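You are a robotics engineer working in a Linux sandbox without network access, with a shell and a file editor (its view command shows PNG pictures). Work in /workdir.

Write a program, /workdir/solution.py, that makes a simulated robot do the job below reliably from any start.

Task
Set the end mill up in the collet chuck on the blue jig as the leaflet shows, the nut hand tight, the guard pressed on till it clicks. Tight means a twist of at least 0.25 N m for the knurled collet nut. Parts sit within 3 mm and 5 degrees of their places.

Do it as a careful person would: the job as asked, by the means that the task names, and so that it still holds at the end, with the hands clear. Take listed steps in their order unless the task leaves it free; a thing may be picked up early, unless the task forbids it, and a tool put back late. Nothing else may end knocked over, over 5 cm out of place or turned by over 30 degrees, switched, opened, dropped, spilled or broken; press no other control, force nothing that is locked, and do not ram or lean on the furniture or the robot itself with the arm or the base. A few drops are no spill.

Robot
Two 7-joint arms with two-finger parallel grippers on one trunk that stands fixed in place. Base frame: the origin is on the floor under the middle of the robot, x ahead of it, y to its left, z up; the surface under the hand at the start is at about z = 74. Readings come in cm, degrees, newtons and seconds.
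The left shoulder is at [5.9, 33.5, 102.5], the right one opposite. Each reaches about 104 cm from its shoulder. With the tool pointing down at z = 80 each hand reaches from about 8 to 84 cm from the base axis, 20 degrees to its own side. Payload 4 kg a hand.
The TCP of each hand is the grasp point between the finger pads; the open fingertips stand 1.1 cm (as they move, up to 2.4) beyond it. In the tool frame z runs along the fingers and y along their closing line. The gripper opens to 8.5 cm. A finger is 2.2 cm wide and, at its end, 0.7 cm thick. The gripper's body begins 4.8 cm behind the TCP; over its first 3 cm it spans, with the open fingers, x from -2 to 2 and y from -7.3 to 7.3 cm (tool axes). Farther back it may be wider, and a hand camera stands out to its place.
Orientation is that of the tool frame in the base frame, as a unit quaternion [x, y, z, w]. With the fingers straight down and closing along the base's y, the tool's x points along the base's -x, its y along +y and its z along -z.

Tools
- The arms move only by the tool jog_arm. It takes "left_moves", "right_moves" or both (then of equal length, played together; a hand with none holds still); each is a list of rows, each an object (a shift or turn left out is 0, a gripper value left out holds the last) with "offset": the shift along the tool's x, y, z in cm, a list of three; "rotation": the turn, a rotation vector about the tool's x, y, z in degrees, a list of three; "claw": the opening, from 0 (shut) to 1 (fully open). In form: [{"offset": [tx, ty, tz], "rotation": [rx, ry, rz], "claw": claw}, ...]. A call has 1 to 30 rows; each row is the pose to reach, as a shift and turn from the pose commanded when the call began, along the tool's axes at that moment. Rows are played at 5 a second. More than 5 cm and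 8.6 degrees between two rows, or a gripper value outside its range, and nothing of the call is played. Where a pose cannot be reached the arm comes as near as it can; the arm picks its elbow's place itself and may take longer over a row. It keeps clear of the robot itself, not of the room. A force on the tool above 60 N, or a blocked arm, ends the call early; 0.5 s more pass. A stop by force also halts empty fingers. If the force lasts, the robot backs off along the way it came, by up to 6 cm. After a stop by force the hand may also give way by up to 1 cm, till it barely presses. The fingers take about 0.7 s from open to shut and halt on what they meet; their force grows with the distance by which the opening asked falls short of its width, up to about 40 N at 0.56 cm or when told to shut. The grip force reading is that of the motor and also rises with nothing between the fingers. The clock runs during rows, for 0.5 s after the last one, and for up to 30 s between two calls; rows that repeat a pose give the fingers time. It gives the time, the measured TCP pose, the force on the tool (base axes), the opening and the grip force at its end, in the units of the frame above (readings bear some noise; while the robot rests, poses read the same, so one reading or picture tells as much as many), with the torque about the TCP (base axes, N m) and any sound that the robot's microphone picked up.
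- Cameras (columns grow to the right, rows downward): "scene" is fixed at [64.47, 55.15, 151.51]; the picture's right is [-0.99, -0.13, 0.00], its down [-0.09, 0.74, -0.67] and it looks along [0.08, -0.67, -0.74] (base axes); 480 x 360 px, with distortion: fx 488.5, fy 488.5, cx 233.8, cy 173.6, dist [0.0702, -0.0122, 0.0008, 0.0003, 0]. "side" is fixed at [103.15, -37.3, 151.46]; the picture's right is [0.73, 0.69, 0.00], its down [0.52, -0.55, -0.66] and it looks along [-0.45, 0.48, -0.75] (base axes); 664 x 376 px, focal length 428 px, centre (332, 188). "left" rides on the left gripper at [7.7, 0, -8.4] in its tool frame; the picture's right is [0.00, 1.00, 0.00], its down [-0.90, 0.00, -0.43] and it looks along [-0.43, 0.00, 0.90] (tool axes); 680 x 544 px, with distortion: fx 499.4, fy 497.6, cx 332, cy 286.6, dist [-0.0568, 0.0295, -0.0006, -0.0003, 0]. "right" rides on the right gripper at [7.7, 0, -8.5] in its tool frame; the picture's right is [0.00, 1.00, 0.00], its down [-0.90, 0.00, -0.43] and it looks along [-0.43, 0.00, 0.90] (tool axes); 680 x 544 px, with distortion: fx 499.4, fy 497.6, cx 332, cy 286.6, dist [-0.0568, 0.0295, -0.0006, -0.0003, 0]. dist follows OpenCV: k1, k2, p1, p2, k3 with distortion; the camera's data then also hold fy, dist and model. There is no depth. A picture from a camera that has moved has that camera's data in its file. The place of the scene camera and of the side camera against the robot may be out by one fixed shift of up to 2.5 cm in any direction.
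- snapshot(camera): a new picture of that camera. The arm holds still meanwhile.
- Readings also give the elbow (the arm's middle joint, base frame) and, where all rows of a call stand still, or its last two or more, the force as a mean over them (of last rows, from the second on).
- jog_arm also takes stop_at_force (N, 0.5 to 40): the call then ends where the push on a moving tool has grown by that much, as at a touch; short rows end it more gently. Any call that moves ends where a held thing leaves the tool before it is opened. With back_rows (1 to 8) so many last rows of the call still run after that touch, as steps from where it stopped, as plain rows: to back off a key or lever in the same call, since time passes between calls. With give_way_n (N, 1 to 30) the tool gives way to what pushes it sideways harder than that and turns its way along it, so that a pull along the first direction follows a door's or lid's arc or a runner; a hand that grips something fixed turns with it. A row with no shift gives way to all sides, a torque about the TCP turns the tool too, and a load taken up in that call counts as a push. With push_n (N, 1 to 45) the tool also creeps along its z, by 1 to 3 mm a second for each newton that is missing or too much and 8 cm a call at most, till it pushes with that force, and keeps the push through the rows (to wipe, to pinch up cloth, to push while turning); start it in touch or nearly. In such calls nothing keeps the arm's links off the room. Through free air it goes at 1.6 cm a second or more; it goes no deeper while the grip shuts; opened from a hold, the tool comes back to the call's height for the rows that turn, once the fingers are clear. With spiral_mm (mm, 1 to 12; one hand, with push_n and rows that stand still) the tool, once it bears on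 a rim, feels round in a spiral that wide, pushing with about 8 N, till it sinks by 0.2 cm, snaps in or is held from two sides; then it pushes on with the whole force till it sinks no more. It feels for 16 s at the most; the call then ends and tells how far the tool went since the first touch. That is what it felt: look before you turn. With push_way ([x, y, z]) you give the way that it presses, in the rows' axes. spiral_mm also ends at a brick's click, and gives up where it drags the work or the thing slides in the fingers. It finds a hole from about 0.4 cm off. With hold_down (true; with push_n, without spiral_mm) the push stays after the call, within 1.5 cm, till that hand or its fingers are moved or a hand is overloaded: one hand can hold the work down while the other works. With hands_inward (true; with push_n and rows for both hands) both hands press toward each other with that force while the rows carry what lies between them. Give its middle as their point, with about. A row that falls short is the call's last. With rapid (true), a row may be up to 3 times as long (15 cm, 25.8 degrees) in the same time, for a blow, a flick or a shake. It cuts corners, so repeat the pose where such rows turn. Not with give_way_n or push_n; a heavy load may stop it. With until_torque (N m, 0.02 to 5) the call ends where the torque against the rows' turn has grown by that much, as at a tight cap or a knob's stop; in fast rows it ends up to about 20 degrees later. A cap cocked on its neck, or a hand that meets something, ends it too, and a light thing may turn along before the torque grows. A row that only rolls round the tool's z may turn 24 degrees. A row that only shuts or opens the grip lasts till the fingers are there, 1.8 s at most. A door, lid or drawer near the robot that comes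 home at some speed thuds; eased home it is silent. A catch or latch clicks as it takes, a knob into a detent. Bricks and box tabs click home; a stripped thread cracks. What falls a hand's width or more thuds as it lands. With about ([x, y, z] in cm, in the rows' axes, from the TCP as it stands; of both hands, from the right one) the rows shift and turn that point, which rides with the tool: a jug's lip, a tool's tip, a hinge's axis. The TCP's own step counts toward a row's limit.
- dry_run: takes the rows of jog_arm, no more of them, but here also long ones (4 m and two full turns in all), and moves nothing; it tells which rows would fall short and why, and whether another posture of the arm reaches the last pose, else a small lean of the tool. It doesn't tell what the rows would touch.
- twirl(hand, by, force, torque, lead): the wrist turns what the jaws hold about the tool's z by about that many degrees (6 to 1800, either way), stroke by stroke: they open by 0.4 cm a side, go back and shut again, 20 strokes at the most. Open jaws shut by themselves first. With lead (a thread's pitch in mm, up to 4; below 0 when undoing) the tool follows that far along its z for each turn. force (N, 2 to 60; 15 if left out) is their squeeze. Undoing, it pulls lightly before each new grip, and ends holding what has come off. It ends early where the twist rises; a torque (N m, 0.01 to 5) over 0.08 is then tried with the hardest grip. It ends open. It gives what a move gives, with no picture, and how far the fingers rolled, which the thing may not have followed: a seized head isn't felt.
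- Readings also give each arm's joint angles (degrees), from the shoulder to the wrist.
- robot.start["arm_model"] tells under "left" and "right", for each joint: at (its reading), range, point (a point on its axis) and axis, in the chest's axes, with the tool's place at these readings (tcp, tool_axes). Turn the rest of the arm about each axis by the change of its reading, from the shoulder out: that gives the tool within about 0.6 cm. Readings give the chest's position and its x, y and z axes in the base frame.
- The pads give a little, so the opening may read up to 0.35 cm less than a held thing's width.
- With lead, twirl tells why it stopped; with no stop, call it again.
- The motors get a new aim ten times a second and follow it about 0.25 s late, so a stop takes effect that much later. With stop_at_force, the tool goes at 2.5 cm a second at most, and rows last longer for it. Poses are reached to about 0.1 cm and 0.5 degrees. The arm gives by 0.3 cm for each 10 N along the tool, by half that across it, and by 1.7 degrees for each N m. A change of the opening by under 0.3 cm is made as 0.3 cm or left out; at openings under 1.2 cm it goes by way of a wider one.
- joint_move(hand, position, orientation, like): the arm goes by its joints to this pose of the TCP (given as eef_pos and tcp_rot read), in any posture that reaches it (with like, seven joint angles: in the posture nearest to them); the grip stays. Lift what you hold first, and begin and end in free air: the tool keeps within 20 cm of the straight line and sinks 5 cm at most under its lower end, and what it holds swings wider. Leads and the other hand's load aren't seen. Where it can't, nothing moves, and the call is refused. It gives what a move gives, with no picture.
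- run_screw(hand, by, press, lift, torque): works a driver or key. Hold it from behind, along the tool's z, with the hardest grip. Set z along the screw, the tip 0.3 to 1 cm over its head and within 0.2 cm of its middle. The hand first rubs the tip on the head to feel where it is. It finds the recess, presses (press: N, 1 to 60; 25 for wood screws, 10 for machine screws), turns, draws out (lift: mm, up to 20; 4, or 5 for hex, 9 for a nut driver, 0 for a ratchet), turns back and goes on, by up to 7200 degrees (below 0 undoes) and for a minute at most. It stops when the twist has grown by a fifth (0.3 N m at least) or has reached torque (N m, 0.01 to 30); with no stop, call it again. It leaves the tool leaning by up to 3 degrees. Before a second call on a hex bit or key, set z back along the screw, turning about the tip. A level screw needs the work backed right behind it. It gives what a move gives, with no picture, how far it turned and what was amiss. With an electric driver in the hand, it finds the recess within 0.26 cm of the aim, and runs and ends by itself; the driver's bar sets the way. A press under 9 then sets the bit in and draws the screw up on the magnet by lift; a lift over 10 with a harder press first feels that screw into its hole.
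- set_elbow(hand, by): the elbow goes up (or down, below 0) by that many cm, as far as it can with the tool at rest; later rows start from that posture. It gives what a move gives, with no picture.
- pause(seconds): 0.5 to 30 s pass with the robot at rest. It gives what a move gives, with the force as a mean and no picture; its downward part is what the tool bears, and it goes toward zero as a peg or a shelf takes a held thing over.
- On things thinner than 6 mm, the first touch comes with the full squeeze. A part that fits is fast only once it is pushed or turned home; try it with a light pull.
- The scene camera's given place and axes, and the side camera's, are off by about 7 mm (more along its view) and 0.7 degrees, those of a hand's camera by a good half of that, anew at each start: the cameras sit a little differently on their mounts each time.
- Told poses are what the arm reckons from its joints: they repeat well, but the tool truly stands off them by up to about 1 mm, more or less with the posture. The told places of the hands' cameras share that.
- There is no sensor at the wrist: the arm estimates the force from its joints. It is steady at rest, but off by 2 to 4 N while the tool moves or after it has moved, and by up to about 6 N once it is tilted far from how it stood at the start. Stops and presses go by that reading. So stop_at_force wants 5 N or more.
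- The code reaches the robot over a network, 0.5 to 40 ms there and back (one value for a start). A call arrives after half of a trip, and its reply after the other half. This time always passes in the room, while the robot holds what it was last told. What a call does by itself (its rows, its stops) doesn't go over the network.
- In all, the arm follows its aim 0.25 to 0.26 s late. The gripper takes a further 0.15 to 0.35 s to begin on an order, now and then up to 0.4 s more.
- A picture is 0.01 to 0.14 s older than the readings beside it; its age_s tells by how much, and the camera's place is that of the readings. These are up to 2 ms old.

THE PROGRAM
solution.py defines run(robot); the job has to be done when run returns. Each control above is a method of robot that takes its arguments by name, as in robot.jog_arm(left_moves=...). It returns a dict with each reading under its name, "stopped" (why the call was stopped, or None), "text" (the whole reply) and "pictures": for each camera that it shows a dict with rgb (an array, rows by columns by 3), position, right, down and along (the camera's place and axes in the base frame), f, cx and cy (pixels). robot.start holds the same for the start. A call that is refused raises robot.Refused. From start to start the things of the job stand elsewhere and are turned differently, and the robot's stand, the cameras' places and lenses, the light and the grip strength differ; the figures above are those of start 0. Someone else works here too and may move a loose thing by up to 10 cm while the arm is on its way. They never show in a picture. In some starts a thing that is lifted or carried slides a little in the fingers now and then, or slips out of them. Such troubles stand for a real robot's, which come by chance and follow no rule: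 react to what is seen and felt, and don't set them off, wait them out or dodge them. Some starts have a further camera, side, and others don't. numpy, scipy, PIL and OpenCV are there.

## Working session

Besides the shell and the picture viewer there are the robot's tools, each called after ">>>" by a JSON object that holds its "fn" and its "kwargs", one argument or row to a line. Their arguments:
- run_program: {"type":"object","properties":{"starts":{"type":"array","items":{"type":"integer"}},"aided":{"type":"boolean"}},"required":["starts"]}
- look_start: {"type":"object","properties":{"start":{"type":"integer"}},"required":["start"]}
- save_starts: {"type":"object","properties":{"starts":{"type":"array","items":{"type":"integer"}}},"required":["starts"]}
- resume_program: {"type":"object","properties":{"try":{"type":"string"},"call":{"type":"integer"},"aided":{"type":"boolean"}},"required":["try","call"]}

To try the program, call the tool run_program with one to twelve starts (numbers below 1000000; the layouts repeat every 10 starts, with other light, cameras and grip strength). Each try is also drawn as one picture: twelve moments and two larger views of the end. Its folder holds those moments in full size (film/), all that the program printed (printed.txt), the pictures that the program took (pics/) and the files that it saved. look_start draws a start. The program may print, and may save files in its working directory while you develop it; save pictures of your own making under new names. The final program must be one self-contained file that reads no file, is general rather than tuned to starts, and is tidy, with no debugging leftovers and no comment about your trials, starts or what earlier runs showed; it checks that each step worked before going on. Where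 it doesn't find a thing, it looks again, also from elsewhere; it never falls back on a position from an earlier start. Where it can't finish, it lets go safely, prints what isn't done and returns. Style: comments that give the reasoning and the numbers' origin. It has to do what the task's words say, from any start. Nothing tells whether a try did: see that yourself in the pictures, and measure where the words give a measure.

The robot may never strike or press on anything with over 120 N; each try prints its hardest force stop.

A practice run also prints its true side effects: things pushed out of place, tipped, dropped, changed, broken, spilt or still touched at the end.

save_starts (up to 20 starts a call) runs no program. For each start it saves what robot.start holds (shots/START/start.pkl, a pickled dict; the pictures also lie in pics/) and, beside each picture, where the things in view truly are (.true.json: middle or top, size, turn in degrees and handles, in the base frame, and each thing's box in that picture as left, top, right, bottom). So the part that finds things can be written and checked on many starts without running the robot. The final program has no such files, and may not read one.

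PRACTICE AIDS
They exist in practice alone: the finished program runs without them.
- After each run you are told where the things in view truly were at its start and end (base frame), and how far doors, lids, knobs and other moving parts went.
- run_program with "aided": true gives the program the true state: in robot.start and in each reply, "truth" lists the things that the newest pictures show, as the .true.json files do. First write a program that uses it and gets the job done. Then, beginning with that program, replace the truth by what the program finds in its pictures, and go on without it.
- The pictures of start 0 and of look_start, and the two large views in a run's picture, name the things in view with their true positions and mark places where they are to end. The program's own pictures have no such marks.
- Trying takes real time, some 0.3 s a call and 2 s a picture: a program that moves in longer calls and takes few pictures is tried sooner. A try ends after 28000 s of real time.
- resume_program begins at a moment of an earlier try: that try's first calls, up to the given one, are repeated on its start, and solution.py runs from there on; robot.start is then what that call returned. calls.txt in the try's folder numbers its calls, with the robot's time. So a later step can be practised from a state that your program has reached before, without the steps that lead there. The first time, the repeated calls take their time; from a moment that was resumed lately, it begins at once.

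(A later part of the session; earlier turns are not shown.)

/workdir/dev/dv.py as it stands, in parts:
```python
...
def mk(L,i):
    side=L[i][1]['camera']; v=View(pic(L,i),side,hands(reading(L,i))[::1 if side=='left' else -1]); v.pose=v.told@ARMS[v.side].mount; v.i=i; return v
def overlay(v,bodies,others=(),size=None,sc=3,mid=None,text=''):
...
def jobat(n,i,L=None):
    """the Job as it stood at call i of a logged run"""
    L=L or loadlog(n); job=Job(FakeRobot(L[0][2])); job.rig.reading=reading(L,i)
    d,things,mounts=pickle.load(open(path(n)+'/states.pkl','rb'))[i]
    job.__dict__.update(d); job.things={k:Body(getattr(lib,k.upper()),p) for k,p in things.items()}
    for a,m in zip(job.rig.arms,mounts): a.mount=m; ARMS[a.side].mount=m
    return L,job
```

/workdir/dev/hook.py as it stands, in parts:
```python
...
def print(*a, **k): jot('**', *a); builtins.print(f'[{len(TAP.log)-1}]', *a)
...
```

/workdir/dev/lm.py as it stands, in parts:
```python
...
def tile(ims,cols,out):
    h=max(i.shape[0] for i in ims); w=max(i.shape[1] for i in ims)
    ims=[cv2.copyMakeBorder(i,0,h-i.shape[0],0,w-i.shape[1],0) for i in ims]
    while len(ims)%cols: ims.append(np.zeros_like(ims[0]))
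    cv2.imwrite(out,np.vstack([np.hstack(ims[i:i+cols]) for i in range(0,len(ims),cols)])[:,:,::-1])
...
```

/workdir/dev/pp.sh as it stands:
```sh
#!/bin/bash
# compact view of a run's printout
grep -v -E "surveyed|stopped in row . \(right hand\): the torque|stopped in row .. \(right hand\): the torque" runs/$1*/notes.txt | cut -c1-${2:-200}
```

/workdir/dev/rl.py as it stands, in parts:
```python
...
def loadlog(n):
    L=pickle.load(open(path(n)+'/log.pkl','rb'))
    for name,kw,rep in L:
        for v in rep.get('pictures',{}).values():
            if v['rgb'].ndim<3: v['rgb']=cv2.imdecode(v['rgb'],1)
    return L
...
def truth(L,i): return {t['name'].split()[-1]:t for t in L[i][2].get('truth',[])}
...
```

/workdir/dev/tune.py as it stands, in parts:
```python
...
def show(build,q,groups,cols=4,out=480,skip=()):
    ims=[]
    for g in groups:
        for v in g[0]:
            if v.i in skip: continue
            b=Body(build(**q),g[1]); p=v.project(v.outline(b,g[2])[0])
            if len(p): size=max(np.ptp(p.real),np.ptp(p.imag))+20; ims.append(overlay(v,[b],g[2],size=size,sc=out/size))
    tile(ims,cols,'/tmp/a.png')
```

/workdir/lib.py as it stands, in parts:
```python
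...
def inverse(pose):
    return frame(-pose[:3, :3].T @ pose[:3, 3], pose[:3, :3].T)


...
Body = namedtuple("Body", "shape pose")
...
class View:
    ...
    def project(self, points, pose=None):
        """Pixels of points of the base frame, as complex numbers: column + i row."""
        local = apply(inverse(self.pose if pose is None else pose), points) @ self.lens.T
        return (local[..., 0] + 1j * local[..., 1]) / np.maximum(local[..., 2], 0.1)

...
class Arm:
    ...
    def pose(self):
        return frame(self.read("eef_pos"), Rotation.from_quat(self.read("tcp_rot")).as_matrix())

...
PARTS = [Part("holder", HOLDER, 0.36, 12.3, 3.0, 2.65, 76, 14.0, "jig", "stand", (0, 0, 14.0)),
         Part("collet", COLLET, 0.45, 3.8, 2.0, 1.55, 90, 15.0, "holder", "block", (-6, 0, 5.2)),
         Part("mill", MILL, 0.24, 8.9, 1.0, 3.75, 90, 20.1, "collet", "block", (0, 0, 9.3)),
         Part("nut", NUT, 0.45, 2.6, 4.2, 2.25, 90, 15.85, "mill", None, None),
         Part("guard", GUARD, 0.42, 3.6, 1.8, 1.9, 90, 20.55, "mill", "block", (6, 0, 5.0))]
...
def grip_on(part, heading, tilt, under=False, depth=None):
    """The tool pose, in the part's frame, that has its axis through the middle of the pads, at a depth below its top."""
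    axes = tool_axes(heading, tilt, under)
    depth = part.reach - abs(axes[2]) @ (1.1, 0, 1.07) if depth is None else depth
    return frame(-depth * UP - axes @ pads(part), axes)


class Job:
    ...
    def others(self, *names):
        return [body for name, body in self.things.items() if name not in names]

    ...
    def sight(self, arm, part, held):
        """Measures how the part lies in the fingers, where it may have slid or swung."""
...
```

```bash
cd /workdir; dev/pp.sh 023_start4 220 | head -120; echo; dev/pp.sh 023_start3 220 | tail -30
```

```text
[38 97s] calibrated [0.86 0.85 0.88 0.87 0.86 0.85 0.89 0.85] @[73.    1.96 73.94] yaw 180.0 axis [ 0. -0.] [ 0.4   0.37  0.04  0.52  0.1  -0.17] [-0.11  0.22 -1.    0.39  0.12 -0.22]
[38 102s] plan 4.55 left 30.00 @[71.45 22.23 88.09] yaw 30.0 axis [ 0.37  0.21 -0.91] then @[72.71  2.46 87.95] yaw -60.0 axis [ 0.21 -0.37 -0.91]
[41 120s] stand measured 0.89 @[71.82 22.19 74.02] yaw 56.2 axis [-0. -0.]   T [71.7, 22.3, 78.4] -124.0 0 [74.0, 82.8]
[41 121s] holder measured 0.75 @[71.74 22.16 88.  ] yaw -88.6 axis [-0.2 -0.2]   T [71.7, 22.3, 81.8] -89.0 0 [75.7, 88.0]
[41 131s] plan 3.75 left -57.97 @[71.44 22.65 88.01] yaw -58.7 axis [ 0.22 -0.36 -0.91] then @[72.71  2.46 87.95] yaw -60.0 axis [ 0.21 -0.37 -0.91]
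[45 142s] stand measured 0.91 @[71.81 22.12 74.07] yaw 56.2 axis [-0. -0.]   T [71.7, 22.3, 78.4] -124.0 0 [74.0, 82.8]
[45 144s] holder measured 0.89 @[71.73 22.18 88.05] yaw -88.8 axis [-0.4  0.1]   T [71.7, 22.3, 81.8] -89.0 0 [75.7, 88.0]
[48 149s] holder gap 3.00   T [71.7, 22.2, 81.8] -89.0 0 [75.7, 88.0]
[53 162s] holder held 0.72 @[72.9   1.84 97.73] yaw -90.6 axis [ 0.  -0.4] [72.89  1.93 85.43] expected [72.86  1.78 85.46]   T [72.9, 2.0, 91.5] -91.0 1 [85.4, 97.7]
[57 177s] holder lowered @[73.03  1.97 88.06] yaw -90.0 axis [-0.2  0.2] to go [0.03 0.01 0.22] [-1.  -0.7  4.2]   T [73.0, 2.0, 81.9] -90.0 1 [75.7, 88.1]
[64 194s] holder inspected 0.68 @[73.    2.   88.01] yaw -89.5 axis [-0.3 -0. ] [0.   0.04 0.07]   T [73.0, 2.0, 81.8] -90.0 0 [75.7, 88.0]
[64 197s] plan 9.97 right 80.00 @[ 70.6  -13.64  80.25] yaw 80.0 axis [ 0.07  0.42 -0.91] then @[72.7   1.47 90.11] yaw 60.0 axis [ 0.21  0.37 -0.91]
[70 218s] block measured 0.93 @[ 69.9  -19.33  73.89] yaw -97.7 axis [-0.  0.]   T [69.9, -19.4, 75.3] -98.0 0 [74.0, 76.6]
[70 218s] collet measured 0.83 @[ 70.71 -13.43  79.08] yaw 0.0 axis [-0. -0.]   T [70.7, -13.5, 77.3] -98.0 0 [75.4, 79.2]
[70 221s] plan 10.04 right 79.99 @[ 70.6  -14.03  80.26] yaw 80.0 axis [ 0.07  0.42 -0.91] then @[72.7   1.47 90.11] yaw 60.0 axis [ 0.21  0.37 -0.91]
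[75 229s] block measured 0.92 @[ 69.91 -19.42  73.91] yaw -97.7 axis [-0.  0.]   T [69.9, -19.4, 75.3] -98.0 0 [74.0, 76.6]
[75 229s] collet measured 0.82 @[ 70.71 -13.54  79.09] yaw 0.0 axis [-0. -0.]   T [70.7, -13.5, 77.3] -98.0 0 [75.4, 79.2]
[78 233s] collet gap 2.00   T [70.7, -13.5, 77.3] -98.0 0 [75.4, 79.2]
[83 242s] collet held 0.71 @[72.91  2.   93.97] yaw -20.0 axis [-1.1 -2.2] [72.98  2.15 90.17] expected [72.84  1.92 89.94]   T [72.9, 2.2, 92.1] -118.0 1 [90.2, 94.0]
[86 246s] collet held 0.68 @[73.    2.   93.92] yaw -20.6 axis [-2.2 -3.5] [73.14  2.23 90.13] expected [72.93  1.88 90.05]   T [73.0, 2.1, 92.0] -118.0 2 [90.0, 93.9]
** To put the collet in place: the collet hangs askew in the fingers.
[99 279s] collet candidate 0.77 [ 70.67 -13.41  77.23] [ 0.04 -0.02  1.  ]   T [70.7, -13.5, 77.3] -98.0 0 [75.4, 79.2]
[99 279s] collet candidate 0.40 [ 88.19 -11.59  75.  ] [0.01 1.   0.  ]   T [70.7, -13.5, 77.3] -98.0 0 [75.4, 79.2]
[99 279s] collet candidate 0.38 [ 89.31 -11.68  74.97] [-0.07  1.    0.  ]   T [70.7, -13.5, 77.3] -98.0 0 [75.4, 79.2]
[110 309s] collet candidate 0.76 [ 70.66 -13.51  77.27] [0.04 0.02 1.  ]   T [70.7, -13.5, 77.3] -98.0 0 [75.4, 79.2]
[110 309s] collet candidate 0.43 [ 70.68 -13.5   78.36] [-0. -0. -1.]   T [70.7, -13.5, 77.3] -98.0 0 [75.4, 79.2]
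[110 309s] collet candidate 0.43 [ 70.68 -13.5   78.35] [0. 0. 1.]   T [70.7, -13.5, 77.3] -98.0 0 [75.4, 79.2]
[110 309s] collet found 0.76 @[ 70.73 -13.48  79.17] yaw -0.0 axis [2.1 0.9] [ 70.66 -13.51  77.27] True   T [70.7, -13.5, 77.3] -98.0 0 [75.4, 79.2]
[110 312s] plan 9.90 right 73.85 @[ 70.57 -14.03  80.36] yaw 69.2 axis [ 0.11  0.38 -0.92] then @[72.7   1.47 90.11] yaw 60.0 axis [ 0.21  0.37 -0.91]
[114 321s] block measured 0.93 @[ 69.89 -19.36  73.91] yaw -97.7 axis [ 0. -0.]   T [69.9, -19.4, 75.3] -98.0 0 [74.0, 76.6]
[114 321s] collet measured 0.85 @[ 70.66 -13.5   79.1 ] yaw -0.1 axis [2.1 0.9]   T [70.7, -13.5, 77.3] -98.0 0 [75.4, 79.2]
[114 326s] plan 10.04 right 73.79 @[ 70.5  -14.04  80.29] yaw 69.2 axis [ 0.11  0.38 -0.92] then @[72.7   1.47 90.11] yaw 60.0 axis [ 0.21  0.37 -0.91]
[118 331s] block measured 0.91 @[ 69.9  -19.41  73.89] yaw -97.7 axis [0. 0.]   T [69.9, -19.4, 75.3] -98.0 0 [74.0, 76.6]
[118 331s] collet measured 0.79 @[ 70.66 -13.57  79.07] yaw -0.1 axis [2.1 0.9]   T [70.7, -13.5, 77.3] -98.0 0 [75.4, 79.2]
[121 333s] collet gap 1.95   T [70.6, -13.5, 77.3] -98.0 0 [75.4, 79.2]
[126 342s] collet held 0.70 @[72.88  1.91 93.95] yaw -9.9 axis [-3.4 -6.2] [73.11  2.32 90.18] expected [72.87  1.85 89.92]   T [73.0, 2.1, 92.0] -108.0 2 [90.0, 94.0]
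** To put the collet in place: the collet hangs askew in the fingers.
[139 383s] collet candidate 0.76 [ 70.66 -13.42  77.36] [0.01 0.   1.  ]   T [70.6, -13.4, 77.3] -97.0 0 [75.4, 79.2]
[139 383s] collet candidate 0.40 [89.12 -7.99 74.99] [0.04 1.   0.  ]   T [70.6, -13.4, 77.3] -97.0 0 [75.4, 79.2]
[139 383s] collet candidate 0.38 [ 89.26 -11.69  74.98] [0.01 1.   0.  ]   T [70.6, -13.4, 77.3] -97.0 0 [75.4, 79.2]
[150 409s] collet candidate 0.76 [ 70.63 -13.44  77.26] [0.02 0.01 1.  ]   T [70.6, -13.4, 77.3] -97.0 0 [75.4, 79.2]
[150 409s] collet candidate 0.42 [ 70.63 -13.44  78.5 ] [-0.  0.  1.]   T [70.6, -13.4, 77.3] -97.0 0 [75.4, 79.2]
[150 409s] collet candidate 0.42 [ 70.63 -13.44  78.49] [ 0. -0. -1.]   T [70.6, -13.4, 77.3] -97.0 0 [75.4, 79.2]
[150 409s] collet found 0.76 @[ 70.67 -13.43  79.16] yaw -0.0 axis [1.1 0.4] [ 70.63 -13.44  77.26] True   T [70.6, -13.4, 77.3] -97.0 0 [75.4, 79.2]
[150 411s] plan 9.86 right 72.03 @[ 70.48 -13.98  80.34] yaw 69.6 axis [ 0.13  0.39 -0.91] then @[72.7   1.47 90.11] yaw 60.0 axis [ 0.21  0.37 -0.91]
[154 418s] block measured 0.93 @[ 69.83 -19.39  73.88] yaw -97.1 axis [-0.  0.]   T [69.8, -19.4, 75.3] -97.0 0 [74.0, 76.6]
[154 418s] collet measured 0.84 @[ 70.61 -13.43  79.07] yaw -0.0 axis [1.1 0.4]   T [70.6, -13.4, 77.3] -97.0 0 [75.4, 79.2]
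[154 420s] plan 10.00 right 82.23 @[ 70.52 -14.01  80.25] yaw 79.5 axis [ 0.06  0.41 -0.91] then @[72.7   1.47 90.11] yaw 60.0 axis [ 0.21  0.37 -0.91]
[159 426s] block measured 0.92 @[ 69.85 -19.44  73.86] yaw -97.1 axis [-0.  0.]   T [69.8, -19.4, 75.3] -97.0 0 [74.0, 76.6]
[159 426s] collet measured 0.79 @[ 70.62 -13.5   79.05] yaw -0.0 axis [1.1 0.3]   T [70.6, -13.4, 77.3] -97.0 0 [75.4, 79.2]
[162 429s] collet gap 2.00   T [70.6, -13.4, 77.3] -97.0 0 [75.4, 79.2]
[167 436s] collet held 0.70 @[72.9   2.14 93.92] yaw -20.5 axis [-2.7 -4.9] [73.07  2.47 90.14] expected [72.91  2.15 89.98]   T [73.0, 2.1, 92.1] -117.0 1 [90.1, 94.0]
[170 440s] collet held 0.70 @[73.11  1.85 93.82] yaw -18.5 axis [1.5 2.9] [73.    1.66 90.03] expected [73.09  1.82 89.97]   T [73.0, 1.9, 91.9] -117.0 5 [89.9, 93.9]
[173 444s] collet held 0.71 @[72.92  2.11 93.99] yaw -20.1 axis [-0.4 -0.7] [72.95  2.15 90.19] expected [72.9   2.05 90.08]   T [73.0, 2.0, 92.0] -118.0 2 [90.0, 93.9]
[175 448s] collet lowered @[72.98  2.04 89.72] yaw -20.4 axis [-0.3 -0. ] to go [-0.02  0.05  0.08] [-0.1  2.7  0.6]   T [73.0, 1.9, 87.7] -119.0 3 [85.8, 89.7]
[183 459s] collet inspected 0.75 @[72.98  1.91 89.01] yaw 180.0 axis [1.6 0.1] [-0.02 -0.09  0.07]   T [73.0, 2.0, 87.1] -117.0 0 [85.2, 89.0]
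[183 461s] plan 5.35 right 50.00 @[ 69.46 -19.9   82.16] yaw 50.0 axis [ 0.27  0.32 -0.91] then @[72.67  1.38 93.03] yaw 60.0 axis [ 0.21  0.37 -0.91]
[187 470s] block measured 0.94 @[ 69.86 -19.37  73.86] yaw -97.0 axis [0. 0.]   T [69.8, -19.4, 75.3] -97.0 0 [74.0, 76.6]
[187 470s] mill measured 0.36 @[ 69.83 -19.41  83.16] yaw -0.0 axis [-0.  0.]   T [69.8, -19.4, 78.8] -97.0 0 [74.4, 83.3]
[187 473s] plan 5.36 right 49.92 @[ 69.44 -19.88  82.16] yaw 50.0 axis [ 0.27  0.32 -0.91] then @[72.67  1.38 93.03] yaw 60.0 axis [ 0.21  0.37 -0.91]
[191 478s] block measured 0.94 @[ 69.82 -19.38  73.85] yaw -97.0 axis [0. 0.]   T [69.8, -19.4, 75.3] -97.0 0 [74.0, 76.6]
[191 478s] mill measured 0.52 @[ 69.82 -19.41  83.15] yaw -0.0 axis [-0.  0.]   T [69.8, -19.4, 78.8] -97.0 0 [74.4, 83.3]
[194 481s] mill gap 0.95   T [69.8, -19.4, 78.8] -97.0 0 [74.4, 83.3]
[198 488s] mill held 0.59 @[73.06  2.01 99.9 ] yaw 9.6 axis [-0.5 -0.5] [73.15  2.08 91.  ] expected [73.05  1.91 90.9 ]   T [73.1, 1.9, 95.4] -87.0 0 [91.0, 99.9]
   >> 200 ['stopped in row 10 (right hand): the force on the tool changed by as much as was asked']
[200 492s] mill lowered @[73.02  1.88 97.93] yaw 10.0 axis [-0.4 -0. ] to go [ 0.04 -0.03  4.  ] [-0.2  0.4  2.6]   T [73.1, 1.8, 93.5] -87.0 1 [89.0, 97.9]
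[203 495s] mill held 0.47 @[72.98  1.94 99.88] yaw 10.0 axis [0.3 0.6] [72.93  1.86 90.98] expected [72.93  1.9  90.93]   T [73.0, 1.9, 95.4] -87.0 1 [90.9, 99.8]
   >> 205 ['stopped in row 7 (right hand): the force on the tool changed by as much as was asked']
[205 498s] mill lowered @[73.08  1.86 97.92] yaw 9.8 axis [0.2 0.1] to go [ 0.1  -0.04  3.99] [-0.2 -0.9  2. ]   T [73.1, 1.8, 93.5] -87.0 0 [89.0, 97.9]
[208 501s] mill held 0.54 @[72.89  1.96 99.91] yaw 9.9 axis [ 0.1 -0. ] [72.87  1.96 91.02] expected [72.83  1.94 90.93]   T [72.9, 1.9, 95.4] -87.0 0 [90.9, 99.9]
   >> 210 ['stopped in row 9 (right hand): the force on the tool changed by as much as was asked']
[210 507s] mill lowered @[72.99  1.72 97.95] yaw 9.9 axis [-0.4 -0.1] to go [ 0.01 -0.19  4.02] [-0.2 -1.9  2.5]   T [73.1, 1.7, 93.5] -87.0 0 [89.0, 97.9]
[213 510s] mill held 0.60 @[72.99  1.86 99.9 ] yaw 10.0 axis [ 0.3 -0.4] [72.94  1.93 91.03] expected [72.94  1.9  90.99]   T [73.0, 1.9, 95.4] -87.0 0 [91.0, 99.9]
[215 518s] mill lowered @[73.02  2.03 94.12] yaw 9.8 axis [-0.1 -0. ] to go [0.04 0.12 0.18] [-0.2 -0.8  3. ]   T [73.1, 2.0, 89.7] -87.0 0 [85.2, 94.1]
[222 528s] mill inspected 0.49 @[73.12  1.87 94.09] yaw 180.0 axis [-0.1  0. ] [ 0.13 -0.04  0.06]   T [73.1, 1.9, 89.6] -87.0 0 [85.2, 94.1]
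[222 530s] plan 8.39 right -2.80 @[ 61.67 -22.6   76.88] yaw -2.8 axis [ 0.42 -0.02 -0.91] then @[72.75  1.55 90.07] yaw 60.0 axis [ 0.21  0.37 -0.91]
[225 537s] nut measured 0.91 @[ 62.14 -22.64  76.76] yaw 2.8 axis [ 0. -0.]   T [62.1, -22.7, 75.3] -81.0 0 [74.0, 76.6]
[225 539s] plan 8.37 right -7.21 @[ 61.63 -22.57  77.04] yaw -7.2 axis [ 0.42 -0.05 -0.91] then @[72.75  1.55 90.07] yaw 60.0 axis [ 0.21  0.37 -0.91]
[230 544s] nut measured 0.88 @[ 62.12 -22.69  76.76] yaw -2.8 axis [ 0. -0.]   T [62.1, -22.7, 75.3] -81.0 0 [74.0, 76.6]
[233 548s] nut gap 4.08   T [62.1, -22.8, 75.3] -81.0 0 [74.0, 76.6]
[237 555s] nut held 0.84 @[72.94  1.91 98.31] yaw 69.1 axis [-1.1 -1.2] [72.99  1.97 95.71] expected [73.02  2.04 96.1 ]   T [73.0, 2.0, 96.9] -14.0 3 [95.5, 98.3]
[240 558s] nut held 0.83 @[73.05  1.87 98.7 ] yaw 69.8 axis [-0.3 -0.3] [73.07  1.88 96.1 ] expected [73.04  1.85 96.04]   T [73.1, 1.9, 97.3] -14.0 1 [96.0, 98.7]
[243 569s] nut lowered @[72.99  2.04 89.92] yaw 70.0 axis [-0.1  0.3] to go [-0.01  0.04  0.23] [-1.  -1.1  2.2]   T [73.0, 2.0, 88.5] -13.0 0 [87.2, 89.8]
[251 579s] nut inspected 0.81 @[73.02  1.95 89.86] yaw 180.0 axis [-0.4 -0.1] [ 0.02 -0.04  0.07]   T [73.0, 2.0, 88.5] -13.0 0 [87.2, 89.8]
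[258 593s] stroke 0 False -15.12 0.13 4.20 [ 0.2 -0.6 -0.2]
[261 602s] stroke 1 False -15.29 -0.06 4.20 [-2.7 -1.2  0.3]
[264 610s] stroke 2 False -15.15 -0.04 4.20 [-1.5 -2.3  1.6]
[267 617s] stroke 3 False -15.00 -0.15 4.20 [-2.6  0.4  5.4]
[270 627s] stroke 4 False -14.53 0.00 4.20 [-3.7  1.5 -0.3]
[273 635s] stroke 5 False -14.85 -0.07 4.20 [-0.8 -0.2  0.7]
[276 644s] stroke 6 False -15.00 -0.11 4.20 [-3.1 -0.5  0.4]
[279 653s] stroke 7 False -15.27 0.04 4.20 [-0.3 -0.8  0.1]
[282 663s] stroke 8 False -15.00 -0.04 4.20 [-0.5 -0.5  1.5]
[285 673s] stroke 9 False -15.03 -0.03 4.20 [ 0.9 -2.   0.7]
[288 683s] stroke 10 False -14.82 -0.10 4.20 [-0.2 -1.2  0.1]
[291 692s] stroke 11 False -15.00 -0.02 4.20 [-0.7  0.1 -0.4]
[294 701s] stroke 12 True 38.20 0.07 4.05 [-1.2 -0.9  0.4]
[297 706s] stroke 13 True 62.77 -0.14 4.05 [ 0.9 -1.6  0.8]
[300 710s] stroke 14 True 58.55 -0.16 4.08 [-1.3  0.3  1.8]
[307 719s] nut inspected 0.81 @[73.    1.94 89.4 ] yaw 180.0 axis [-0.4 -0.1] [-0.   -0.06  0.06]   T [73.0, 2.0, 88.1] -43.0 0 [86.8, 89.4]
[307 721s] plan 8.28 right 60.00 @[ 68.79 -25.85  79.75] yaw 60.0 axis [ 0.21  0.37 -0.91] then @[72.73  1.4  95.32] yaw 50.0 axis [ 0.27  0.32 -0.91]
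[311 728s] block measured 0.95 @[ 69.83 -19.38  73.87] yaw -97.0 axis [ 0. -0.]   T [69.8, -19.5, 75.3] -97.0 0 [74.0, 76.6]
[311 728s] guard measured 0.80 @[ 69.1  -25.4   78.87] yaw -0.0 axis [0. 0.]   T [69.1, -25.4, 77.2] -97.0 0 [75.4, 79.0]
[311 731s] plan 8.27 right 60.02 @[ 68.8  -25.93  79.71] yaw 60.0 axis [ 0.21  0.37 -0.91] then @[72.73  1.4  95.32] yaw 50.0 axis [ 0.27  0.32 -0.91]
[315 735s] block measured 0.95 @[ 69.81 -19.41  73.89] yaw -97.1 axis [-0. -0.]   T [69.8, -19.5, 75.3] -97.0 0 [74.0, 76.6]
[315 735s] guard measured 0.86 @[ 69.05 -25.43  78.87] yaw 0.0 axis [-0. -0.]   T [69.1, -25.4, 77.2] -97.0 0 [75.4, 79.0]
[318 737s] guard gap 1.75   T [69.1, -25.4, 77.2] -97.0 0 [75.4, 79.0]
[322 743s] guard held 0.82 @[73.22  1.81 99.88] yaw -10.5 axis [-1.  -1.3] [73.28  1.89 96.29] expected [73.18  1.79 96.04]   T [73.3, 1.8, 98.0] -108.0 0 [96.2, 99.8]
[325 750s] guard lowered @[73.07  1.94 94.61] yaw -10.0 axis [-0.2 -0.1] to go [-0.04  0.07  0.22] [-1.5  1.4  7.6]   T [73.1, 1.9, 92.8] -107.0 1 [91.0, 94.6]
[332 758s] guard inspected 0.80 @[73.    1.92 94.65] yaw 180.0 axis [-0.8 -0.7] [-0.11  0.06  0.16]   T [73.0, 2.0, 92.8] -106.0 0 [91.0, 94.6]
   >> 338 ['heard: snap']
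[338 767s] guard pressed [ 0.08  0.03 -0.13] [-1.5 -1.6 16.7]   T [73.2, 2.0, 92.7] -106.0 1 [90.9, 94.5]
[345 775s] guard inspected 0.79 @[73.03  1.96 94.52] yaw 180.0 axis [-0.6 -0.4] [-0.08  0.09  0.04]   T [73.1, 2.0, 92.7] -105.0 0 [90.9, 94.5]
** Done.

[182 475s] stroke 1 False -15.33 0.01 4.12 [-1.8 -0.2 -6. ]
[185 484s] stroke 2 False -14.17 -0.05 4.12 [-2.5 -1.6  4.4]
[188 496s] stroke 3 False -14.91 -0.04 4.08 [-1.5  0.9 -7.7]
[191 507s] stroke 4 False -15.38 0.16 4.08 [-2.2 -0.3  2.2]
[194 518s] stroke 5 False -15.56 0.12 4.08 [-3.1  1.1 -1.5]
[197 528s] stroke 6 False -15.08 -0.07 4.08 [ 0.2 -0.6 -0.8]
[200 539s] stroke 7 False -15.47 0.08 4.08 [-3.8 -1.9 -2. ]
[203 551s] stroke 8 False -15.21 -0.01 4.08 [-4.3 -0.5  0.8]
[206 561s] stroke 9 False -15.06 -0.03 4.08 [-3.5  0.4 -0.2]
[209 573s] stroke 10 False -15.44 0.10 4.08 [-3.9 -0.1 -1.7]
[212 583s] stroke 11 False -15.56 -0.08 4.05 [-3.4 -0.3 -1.2]
[215 590s] stroke 12 True 37.52 0.05 4.15 [-1.  -1.6 -1.4]
[218 598s] stroke 13 True 8.07 -0.12 4.15 [-2.4 -1.  -1.9]
[221 605s] stroke 14 True 36.48 -0.18 4.15 [-1.1  1.6 -1.8]
[228 613s] nut inspected 0.79 @[73.05  2.   89.38] yaw -0.1 axis [-0.2  0. ] [0.05 0.01 0.07]   T [73.0, 2.0, 88.1] -60.0 0 [86.8, 89.4]
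[228 615s] plan 8.19 right 50.00 @[ 73.17 -27.1   79.78] yaw 50.0 axis [ 0.27  0.32 -0.91] then @[72.69  1.52 95.3 ] yaw 49.9 axis [ 0.27  0.32 -0.91]
[232 621s] block measured 0.94 @[ 74.51 -20.68  73.94] yaw -99.6 axis [-0. -0.]   T [74.6, -20.8, 75.3] -100.0 0 [74.0, 76.6]
[232 621s] guard measured 0.78 @[ 73.51 -26.65  78.93] yaw 0.0 axis [ 0. -0.]   T [73.6, -26.7, 77.2] -100.0 0 [75.4, 79.0]
[232 623s] plan 8.21 right 50.04 @[ 73.12 -27.11  79.77] yaw 50.0 axis [ 0.27  0.32 -0.91] then @[72.69  1.52 95.3 ] yaw 49.9 axis [ 0.27  0.32 -0.91]
[236 627s] block measured 0.95 @[ 74.56 -20.73  73.94] yaw -99.6 axis [-0. -0.]   T [74.6, -20.8, 75.3] -100.0 0 [74.0, 76.6]
[236 627s] guard measured 0.85 @[ 73.55 -26.7   78.94] yaw -0.0 axis [-0. -0.]   T [73.6, -26.7, 77.2] -100.0 0 [75.4, 79.0]
[239 629s] guard gap 1.80   T [73.6, -26.7, 77.3] -100.0 0 [75.5, 79.1]
[243 636s] guard held 0.77 @[73.12  1.86 99.82] yaw -0.2 axis [-0.8 -0.3] [73.17  1.87 96.22] expected [73.13  1.85 96.02]   T [73.1, 2.0, 98.0] -99.0 1 [96.2, 99.8]
[246 642s] guard lowered @[73.1   2.01 94.64] yaw 0.1 axis [-0.4 -0.2] to go [0.02 0.02 0.28] [-0.7 -0.1  5.5]   T [73.1, 2.1, 92.8] -99.0 0 [91.0, 94.6]
   >> 247 ['heard: snap']
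[253 650s] guard inspected 0.80 @[73.07  1.99 94.64] yaw -0.1 axis [-0.  -0.4] [-0.01  0.    0.18]   T [73.0, 2.0, 92.8] -99.0 0 [91.0, 94.6]
   >> 259 ['stopped in row 17 (right hand): the force on the tool changed by as much as was asked']
[259 657s] guard pressed [0.08 0.12 0.01] [-0.8  0.1  0.4]   T [73.1, 2.1, 92.8] -99.0 1 [91.0, 94.6]
[266 665s] guard inspected 0.80 @[73.07  2.   94.64] yaw -0.1 axis [ 0.1 -0.2] [-0.01  0.01  0.18]   T [73.0, 2.0, 92.8] -99.0 0 [91.0, 94.6]
** Done.
```

```bash
cd /workdir; cat > /tmp/s1.py <<'E'
from dv import *
import lib
run=sys.argv[1]; part=[p for p in PARTS if p.name==sys.argv[2]][0]; ims=[]
L=loadlog('runs/'+run)
for i in eval(sys.argv[3]):
    L,job=jobat('runs/'+run,i,L)
    T=truth(L,i).get(part.name) or truth(L,i-1).get(part.name); print(i,T)
    for k in (i-1,i):
        v=mk(L,k); c=np.array(T['centre']); px=v.project(c)
        S=130 if part.name!='holder' else 400
        M=np.array([[480/S,0,240-480/S*px.real],[0,480/S,240-480/S*px.imag]])
        im=cv2.warpAffine(v.rgb,M,(480,480),flags=cv2.INTER_CUBIC); im=np.clip(255*(np.maximum(im,0)/255)**.75,0,255).astype(np.uint8)
        if v.pose[2,1]>0.3: im=im[::-1,::-1].copy()
        cv2.putText(im,f"{k} {v.side}",(3,14),0,0.5,(255,255,0),1); ims.append(im)
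tile(ims,4,'/tmp/a.png')
E
./py /tmp/s1.py 023_start2 holder '[50,62,65,68]'
```

```text
50 {'name': 'taper holder', 'centre': [73.0, 2.0, 92.0], 'size': [4.3, 4.6, 12.3], 'yaw': -90.0, 'tilt': 0, 'foot_top_z': [85.8, 98.1]}
62 {'name': 'taper holder', 'centre': [73.0, 2.1, 91.9], 'size': [4.3, 4.6, 12.3], 'yaw': -91.0, 'tilt': 1, 'foot_top_z': [85.7, 98.1]}
65 {'name': 'taper holder', 'centre': [73.1, 2.0, 91.8], 'size': [4.3, 4.6, 12.3], 'yaw': -93.0, 'tilt': 1, 'foot_top_z': [85.6, 98.0]}
68 {'name': 'taper holder', 'centre': [73.0, 2.2, 92.1], 'size': [4.3, 4.6, 12.3], 'yaw': -94.0, 'tilt': 3, 'foot_top_z': [85.8, 98.4]}
```

View /tmp/a.png

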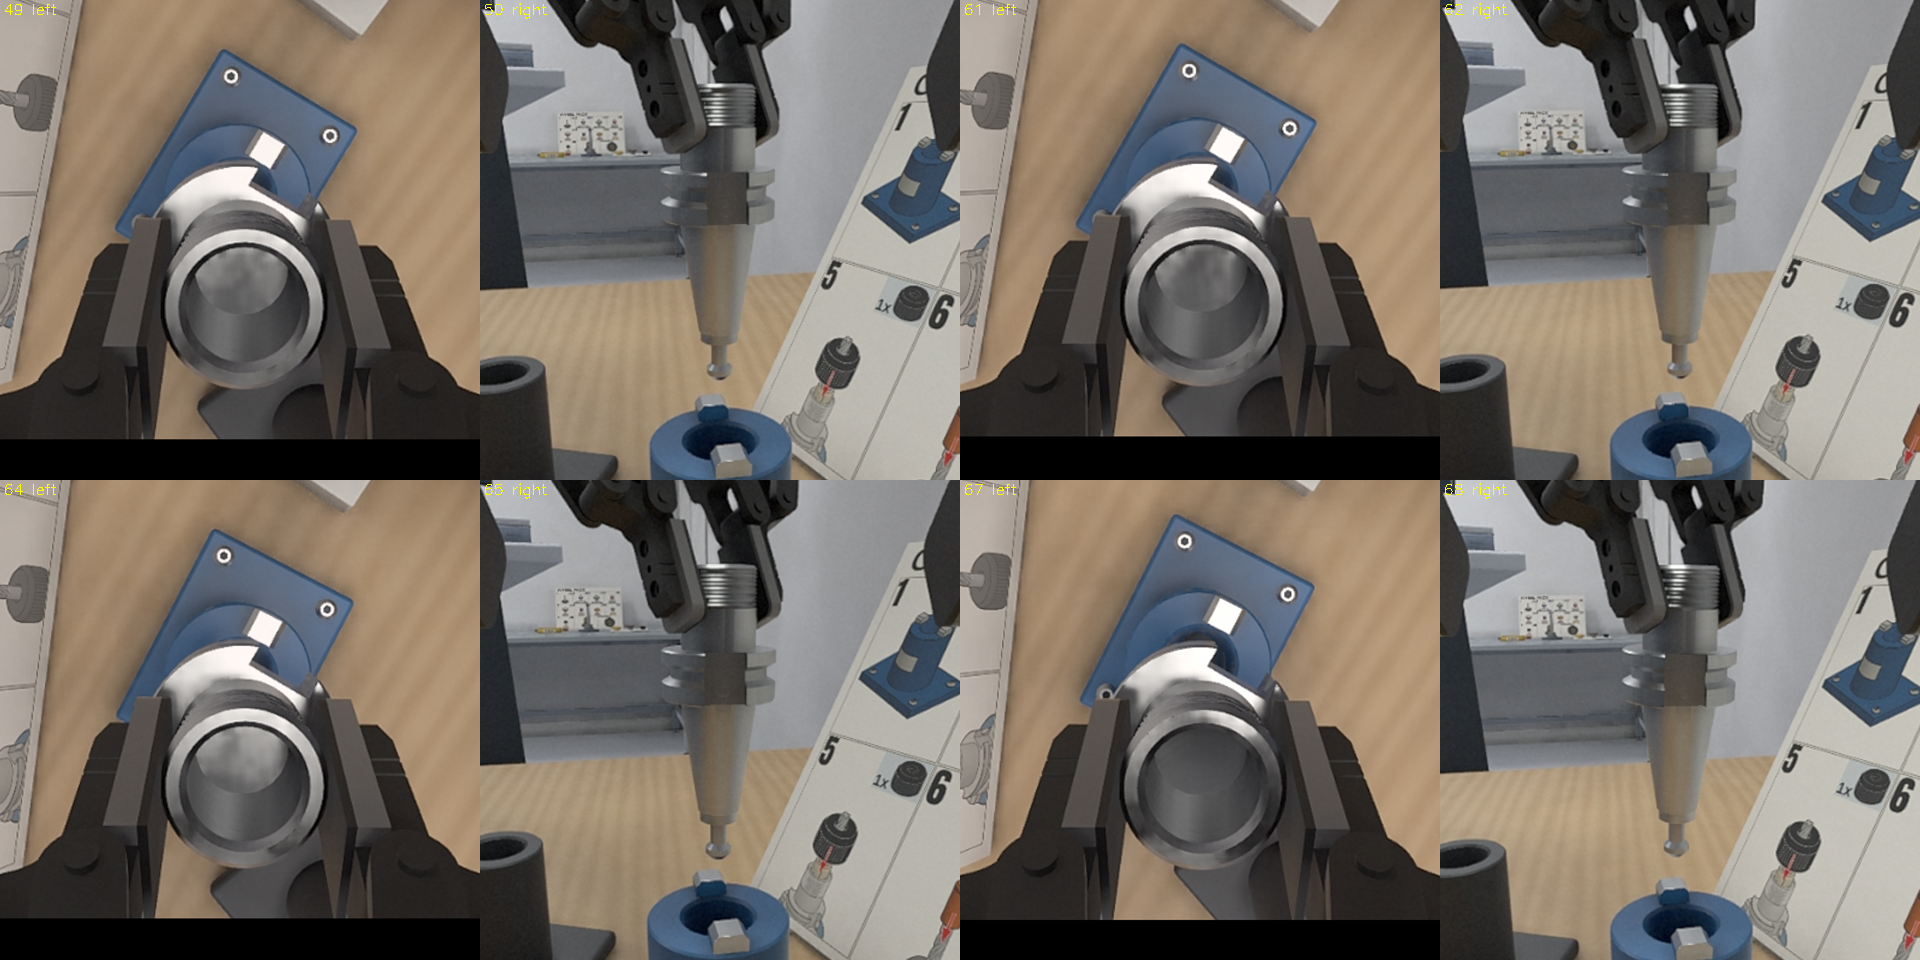

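```bash
cd /workdir; cat > /tmp/s2.py <<'E'
from dv import *
import lib
run=sys.argv[1]; part=[p for p in PARTS if p.name==sys.argv[2]][0]; ims=[]
L=loadlog('runs/'+run)
for i in eval(sys.argv[3]):
    L,job=jobat('runs/'+run,i,L)
    T=truth(L,i).get(part.name) or truth(L,i-1).get(part.name); print(i,T)
    arm=job.rig.left if L[i-1][1]['camera']=='left' else job.rig.right
    V=[mk(L,i-1),mk(L,i)]
    it=iter(V); lib.Arm.look=lambda s: next(it)
    lib.note=lambda *w: print(*[f"@{x[:3,3]} {np.degrees(x[:2,2])}" if getattr(x,'shape',0)==(4,4) else x for x in w])
    axes=arm.pose[:3,:3]; tilt=np.degrees(np.arccos(-axes[2,2]))
    held=inverse(grip_on(part,0,25))
    held=job.sight(arm,part,held)
    for v in V: ims.append(overlay(v,[Body(part.shape,arm.pose@held)],job.others()))
tile(ims,4,'/tmp/a.png')
E
./py /tmp/s2.py 023_start4 collet '[83,86,126,167]'
```

```text
83 {'name': 'collet', 'centre': [72.9, 2.2, 92.1], 'size': [2.0, 2.0, 3.8], 'yaw': -118.0, 'tilt': 1, 'foot_top_z': [90.2, 94.0]}
collet held 0.7194455555959177 @[72.9   2.   93.97] [-1.11 -2.2 ] [72.98  2.15 90.17] expected [72.84  1.92 89.94]
86 {'name': 'collet', 'centre': [73.0, 2.1, 92.0], 'size': [2.0, 2.0, 3.8], 'yaw': -118.0, 'tilt': 2, 'foot_top_z': [90.0, 93.9]}
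collet held 0.6991342768893374 @[72.99  1.98 93.87] [-0.03  0.39] [73.    1.96 90.07] expected [72.86  1.77 89.9 ]
126 {'name': 'collet', 'centre': [73.0, 2.1, 92.0], 'size': [2.0, 2.0, 3.8], 'yaw': -108.0, 'tilt': 2, 'foot_top_z': [90.0, 94.0]}
collet held 0.693741534812405 @[72.88  1.9  93.93] [-3.26 -5.02] [73.1   2.24 90.16] expected [72.87  1.85 89.92]
167 {'name': 'collet', 'centre': [73.0, 2.1, 92.1], 'size': [2.0, 2.0, 3.8], 'yaw': -117.0, 'tilt': 1, 'foot_top_z': [90.1, 94.0]}
collet held 0.7031805757498025 @[72.9   2.14 93.92] [-2.77 -5.  ] [73.08  2.47 90.14] expected [72.91  2.15 89.98]
```

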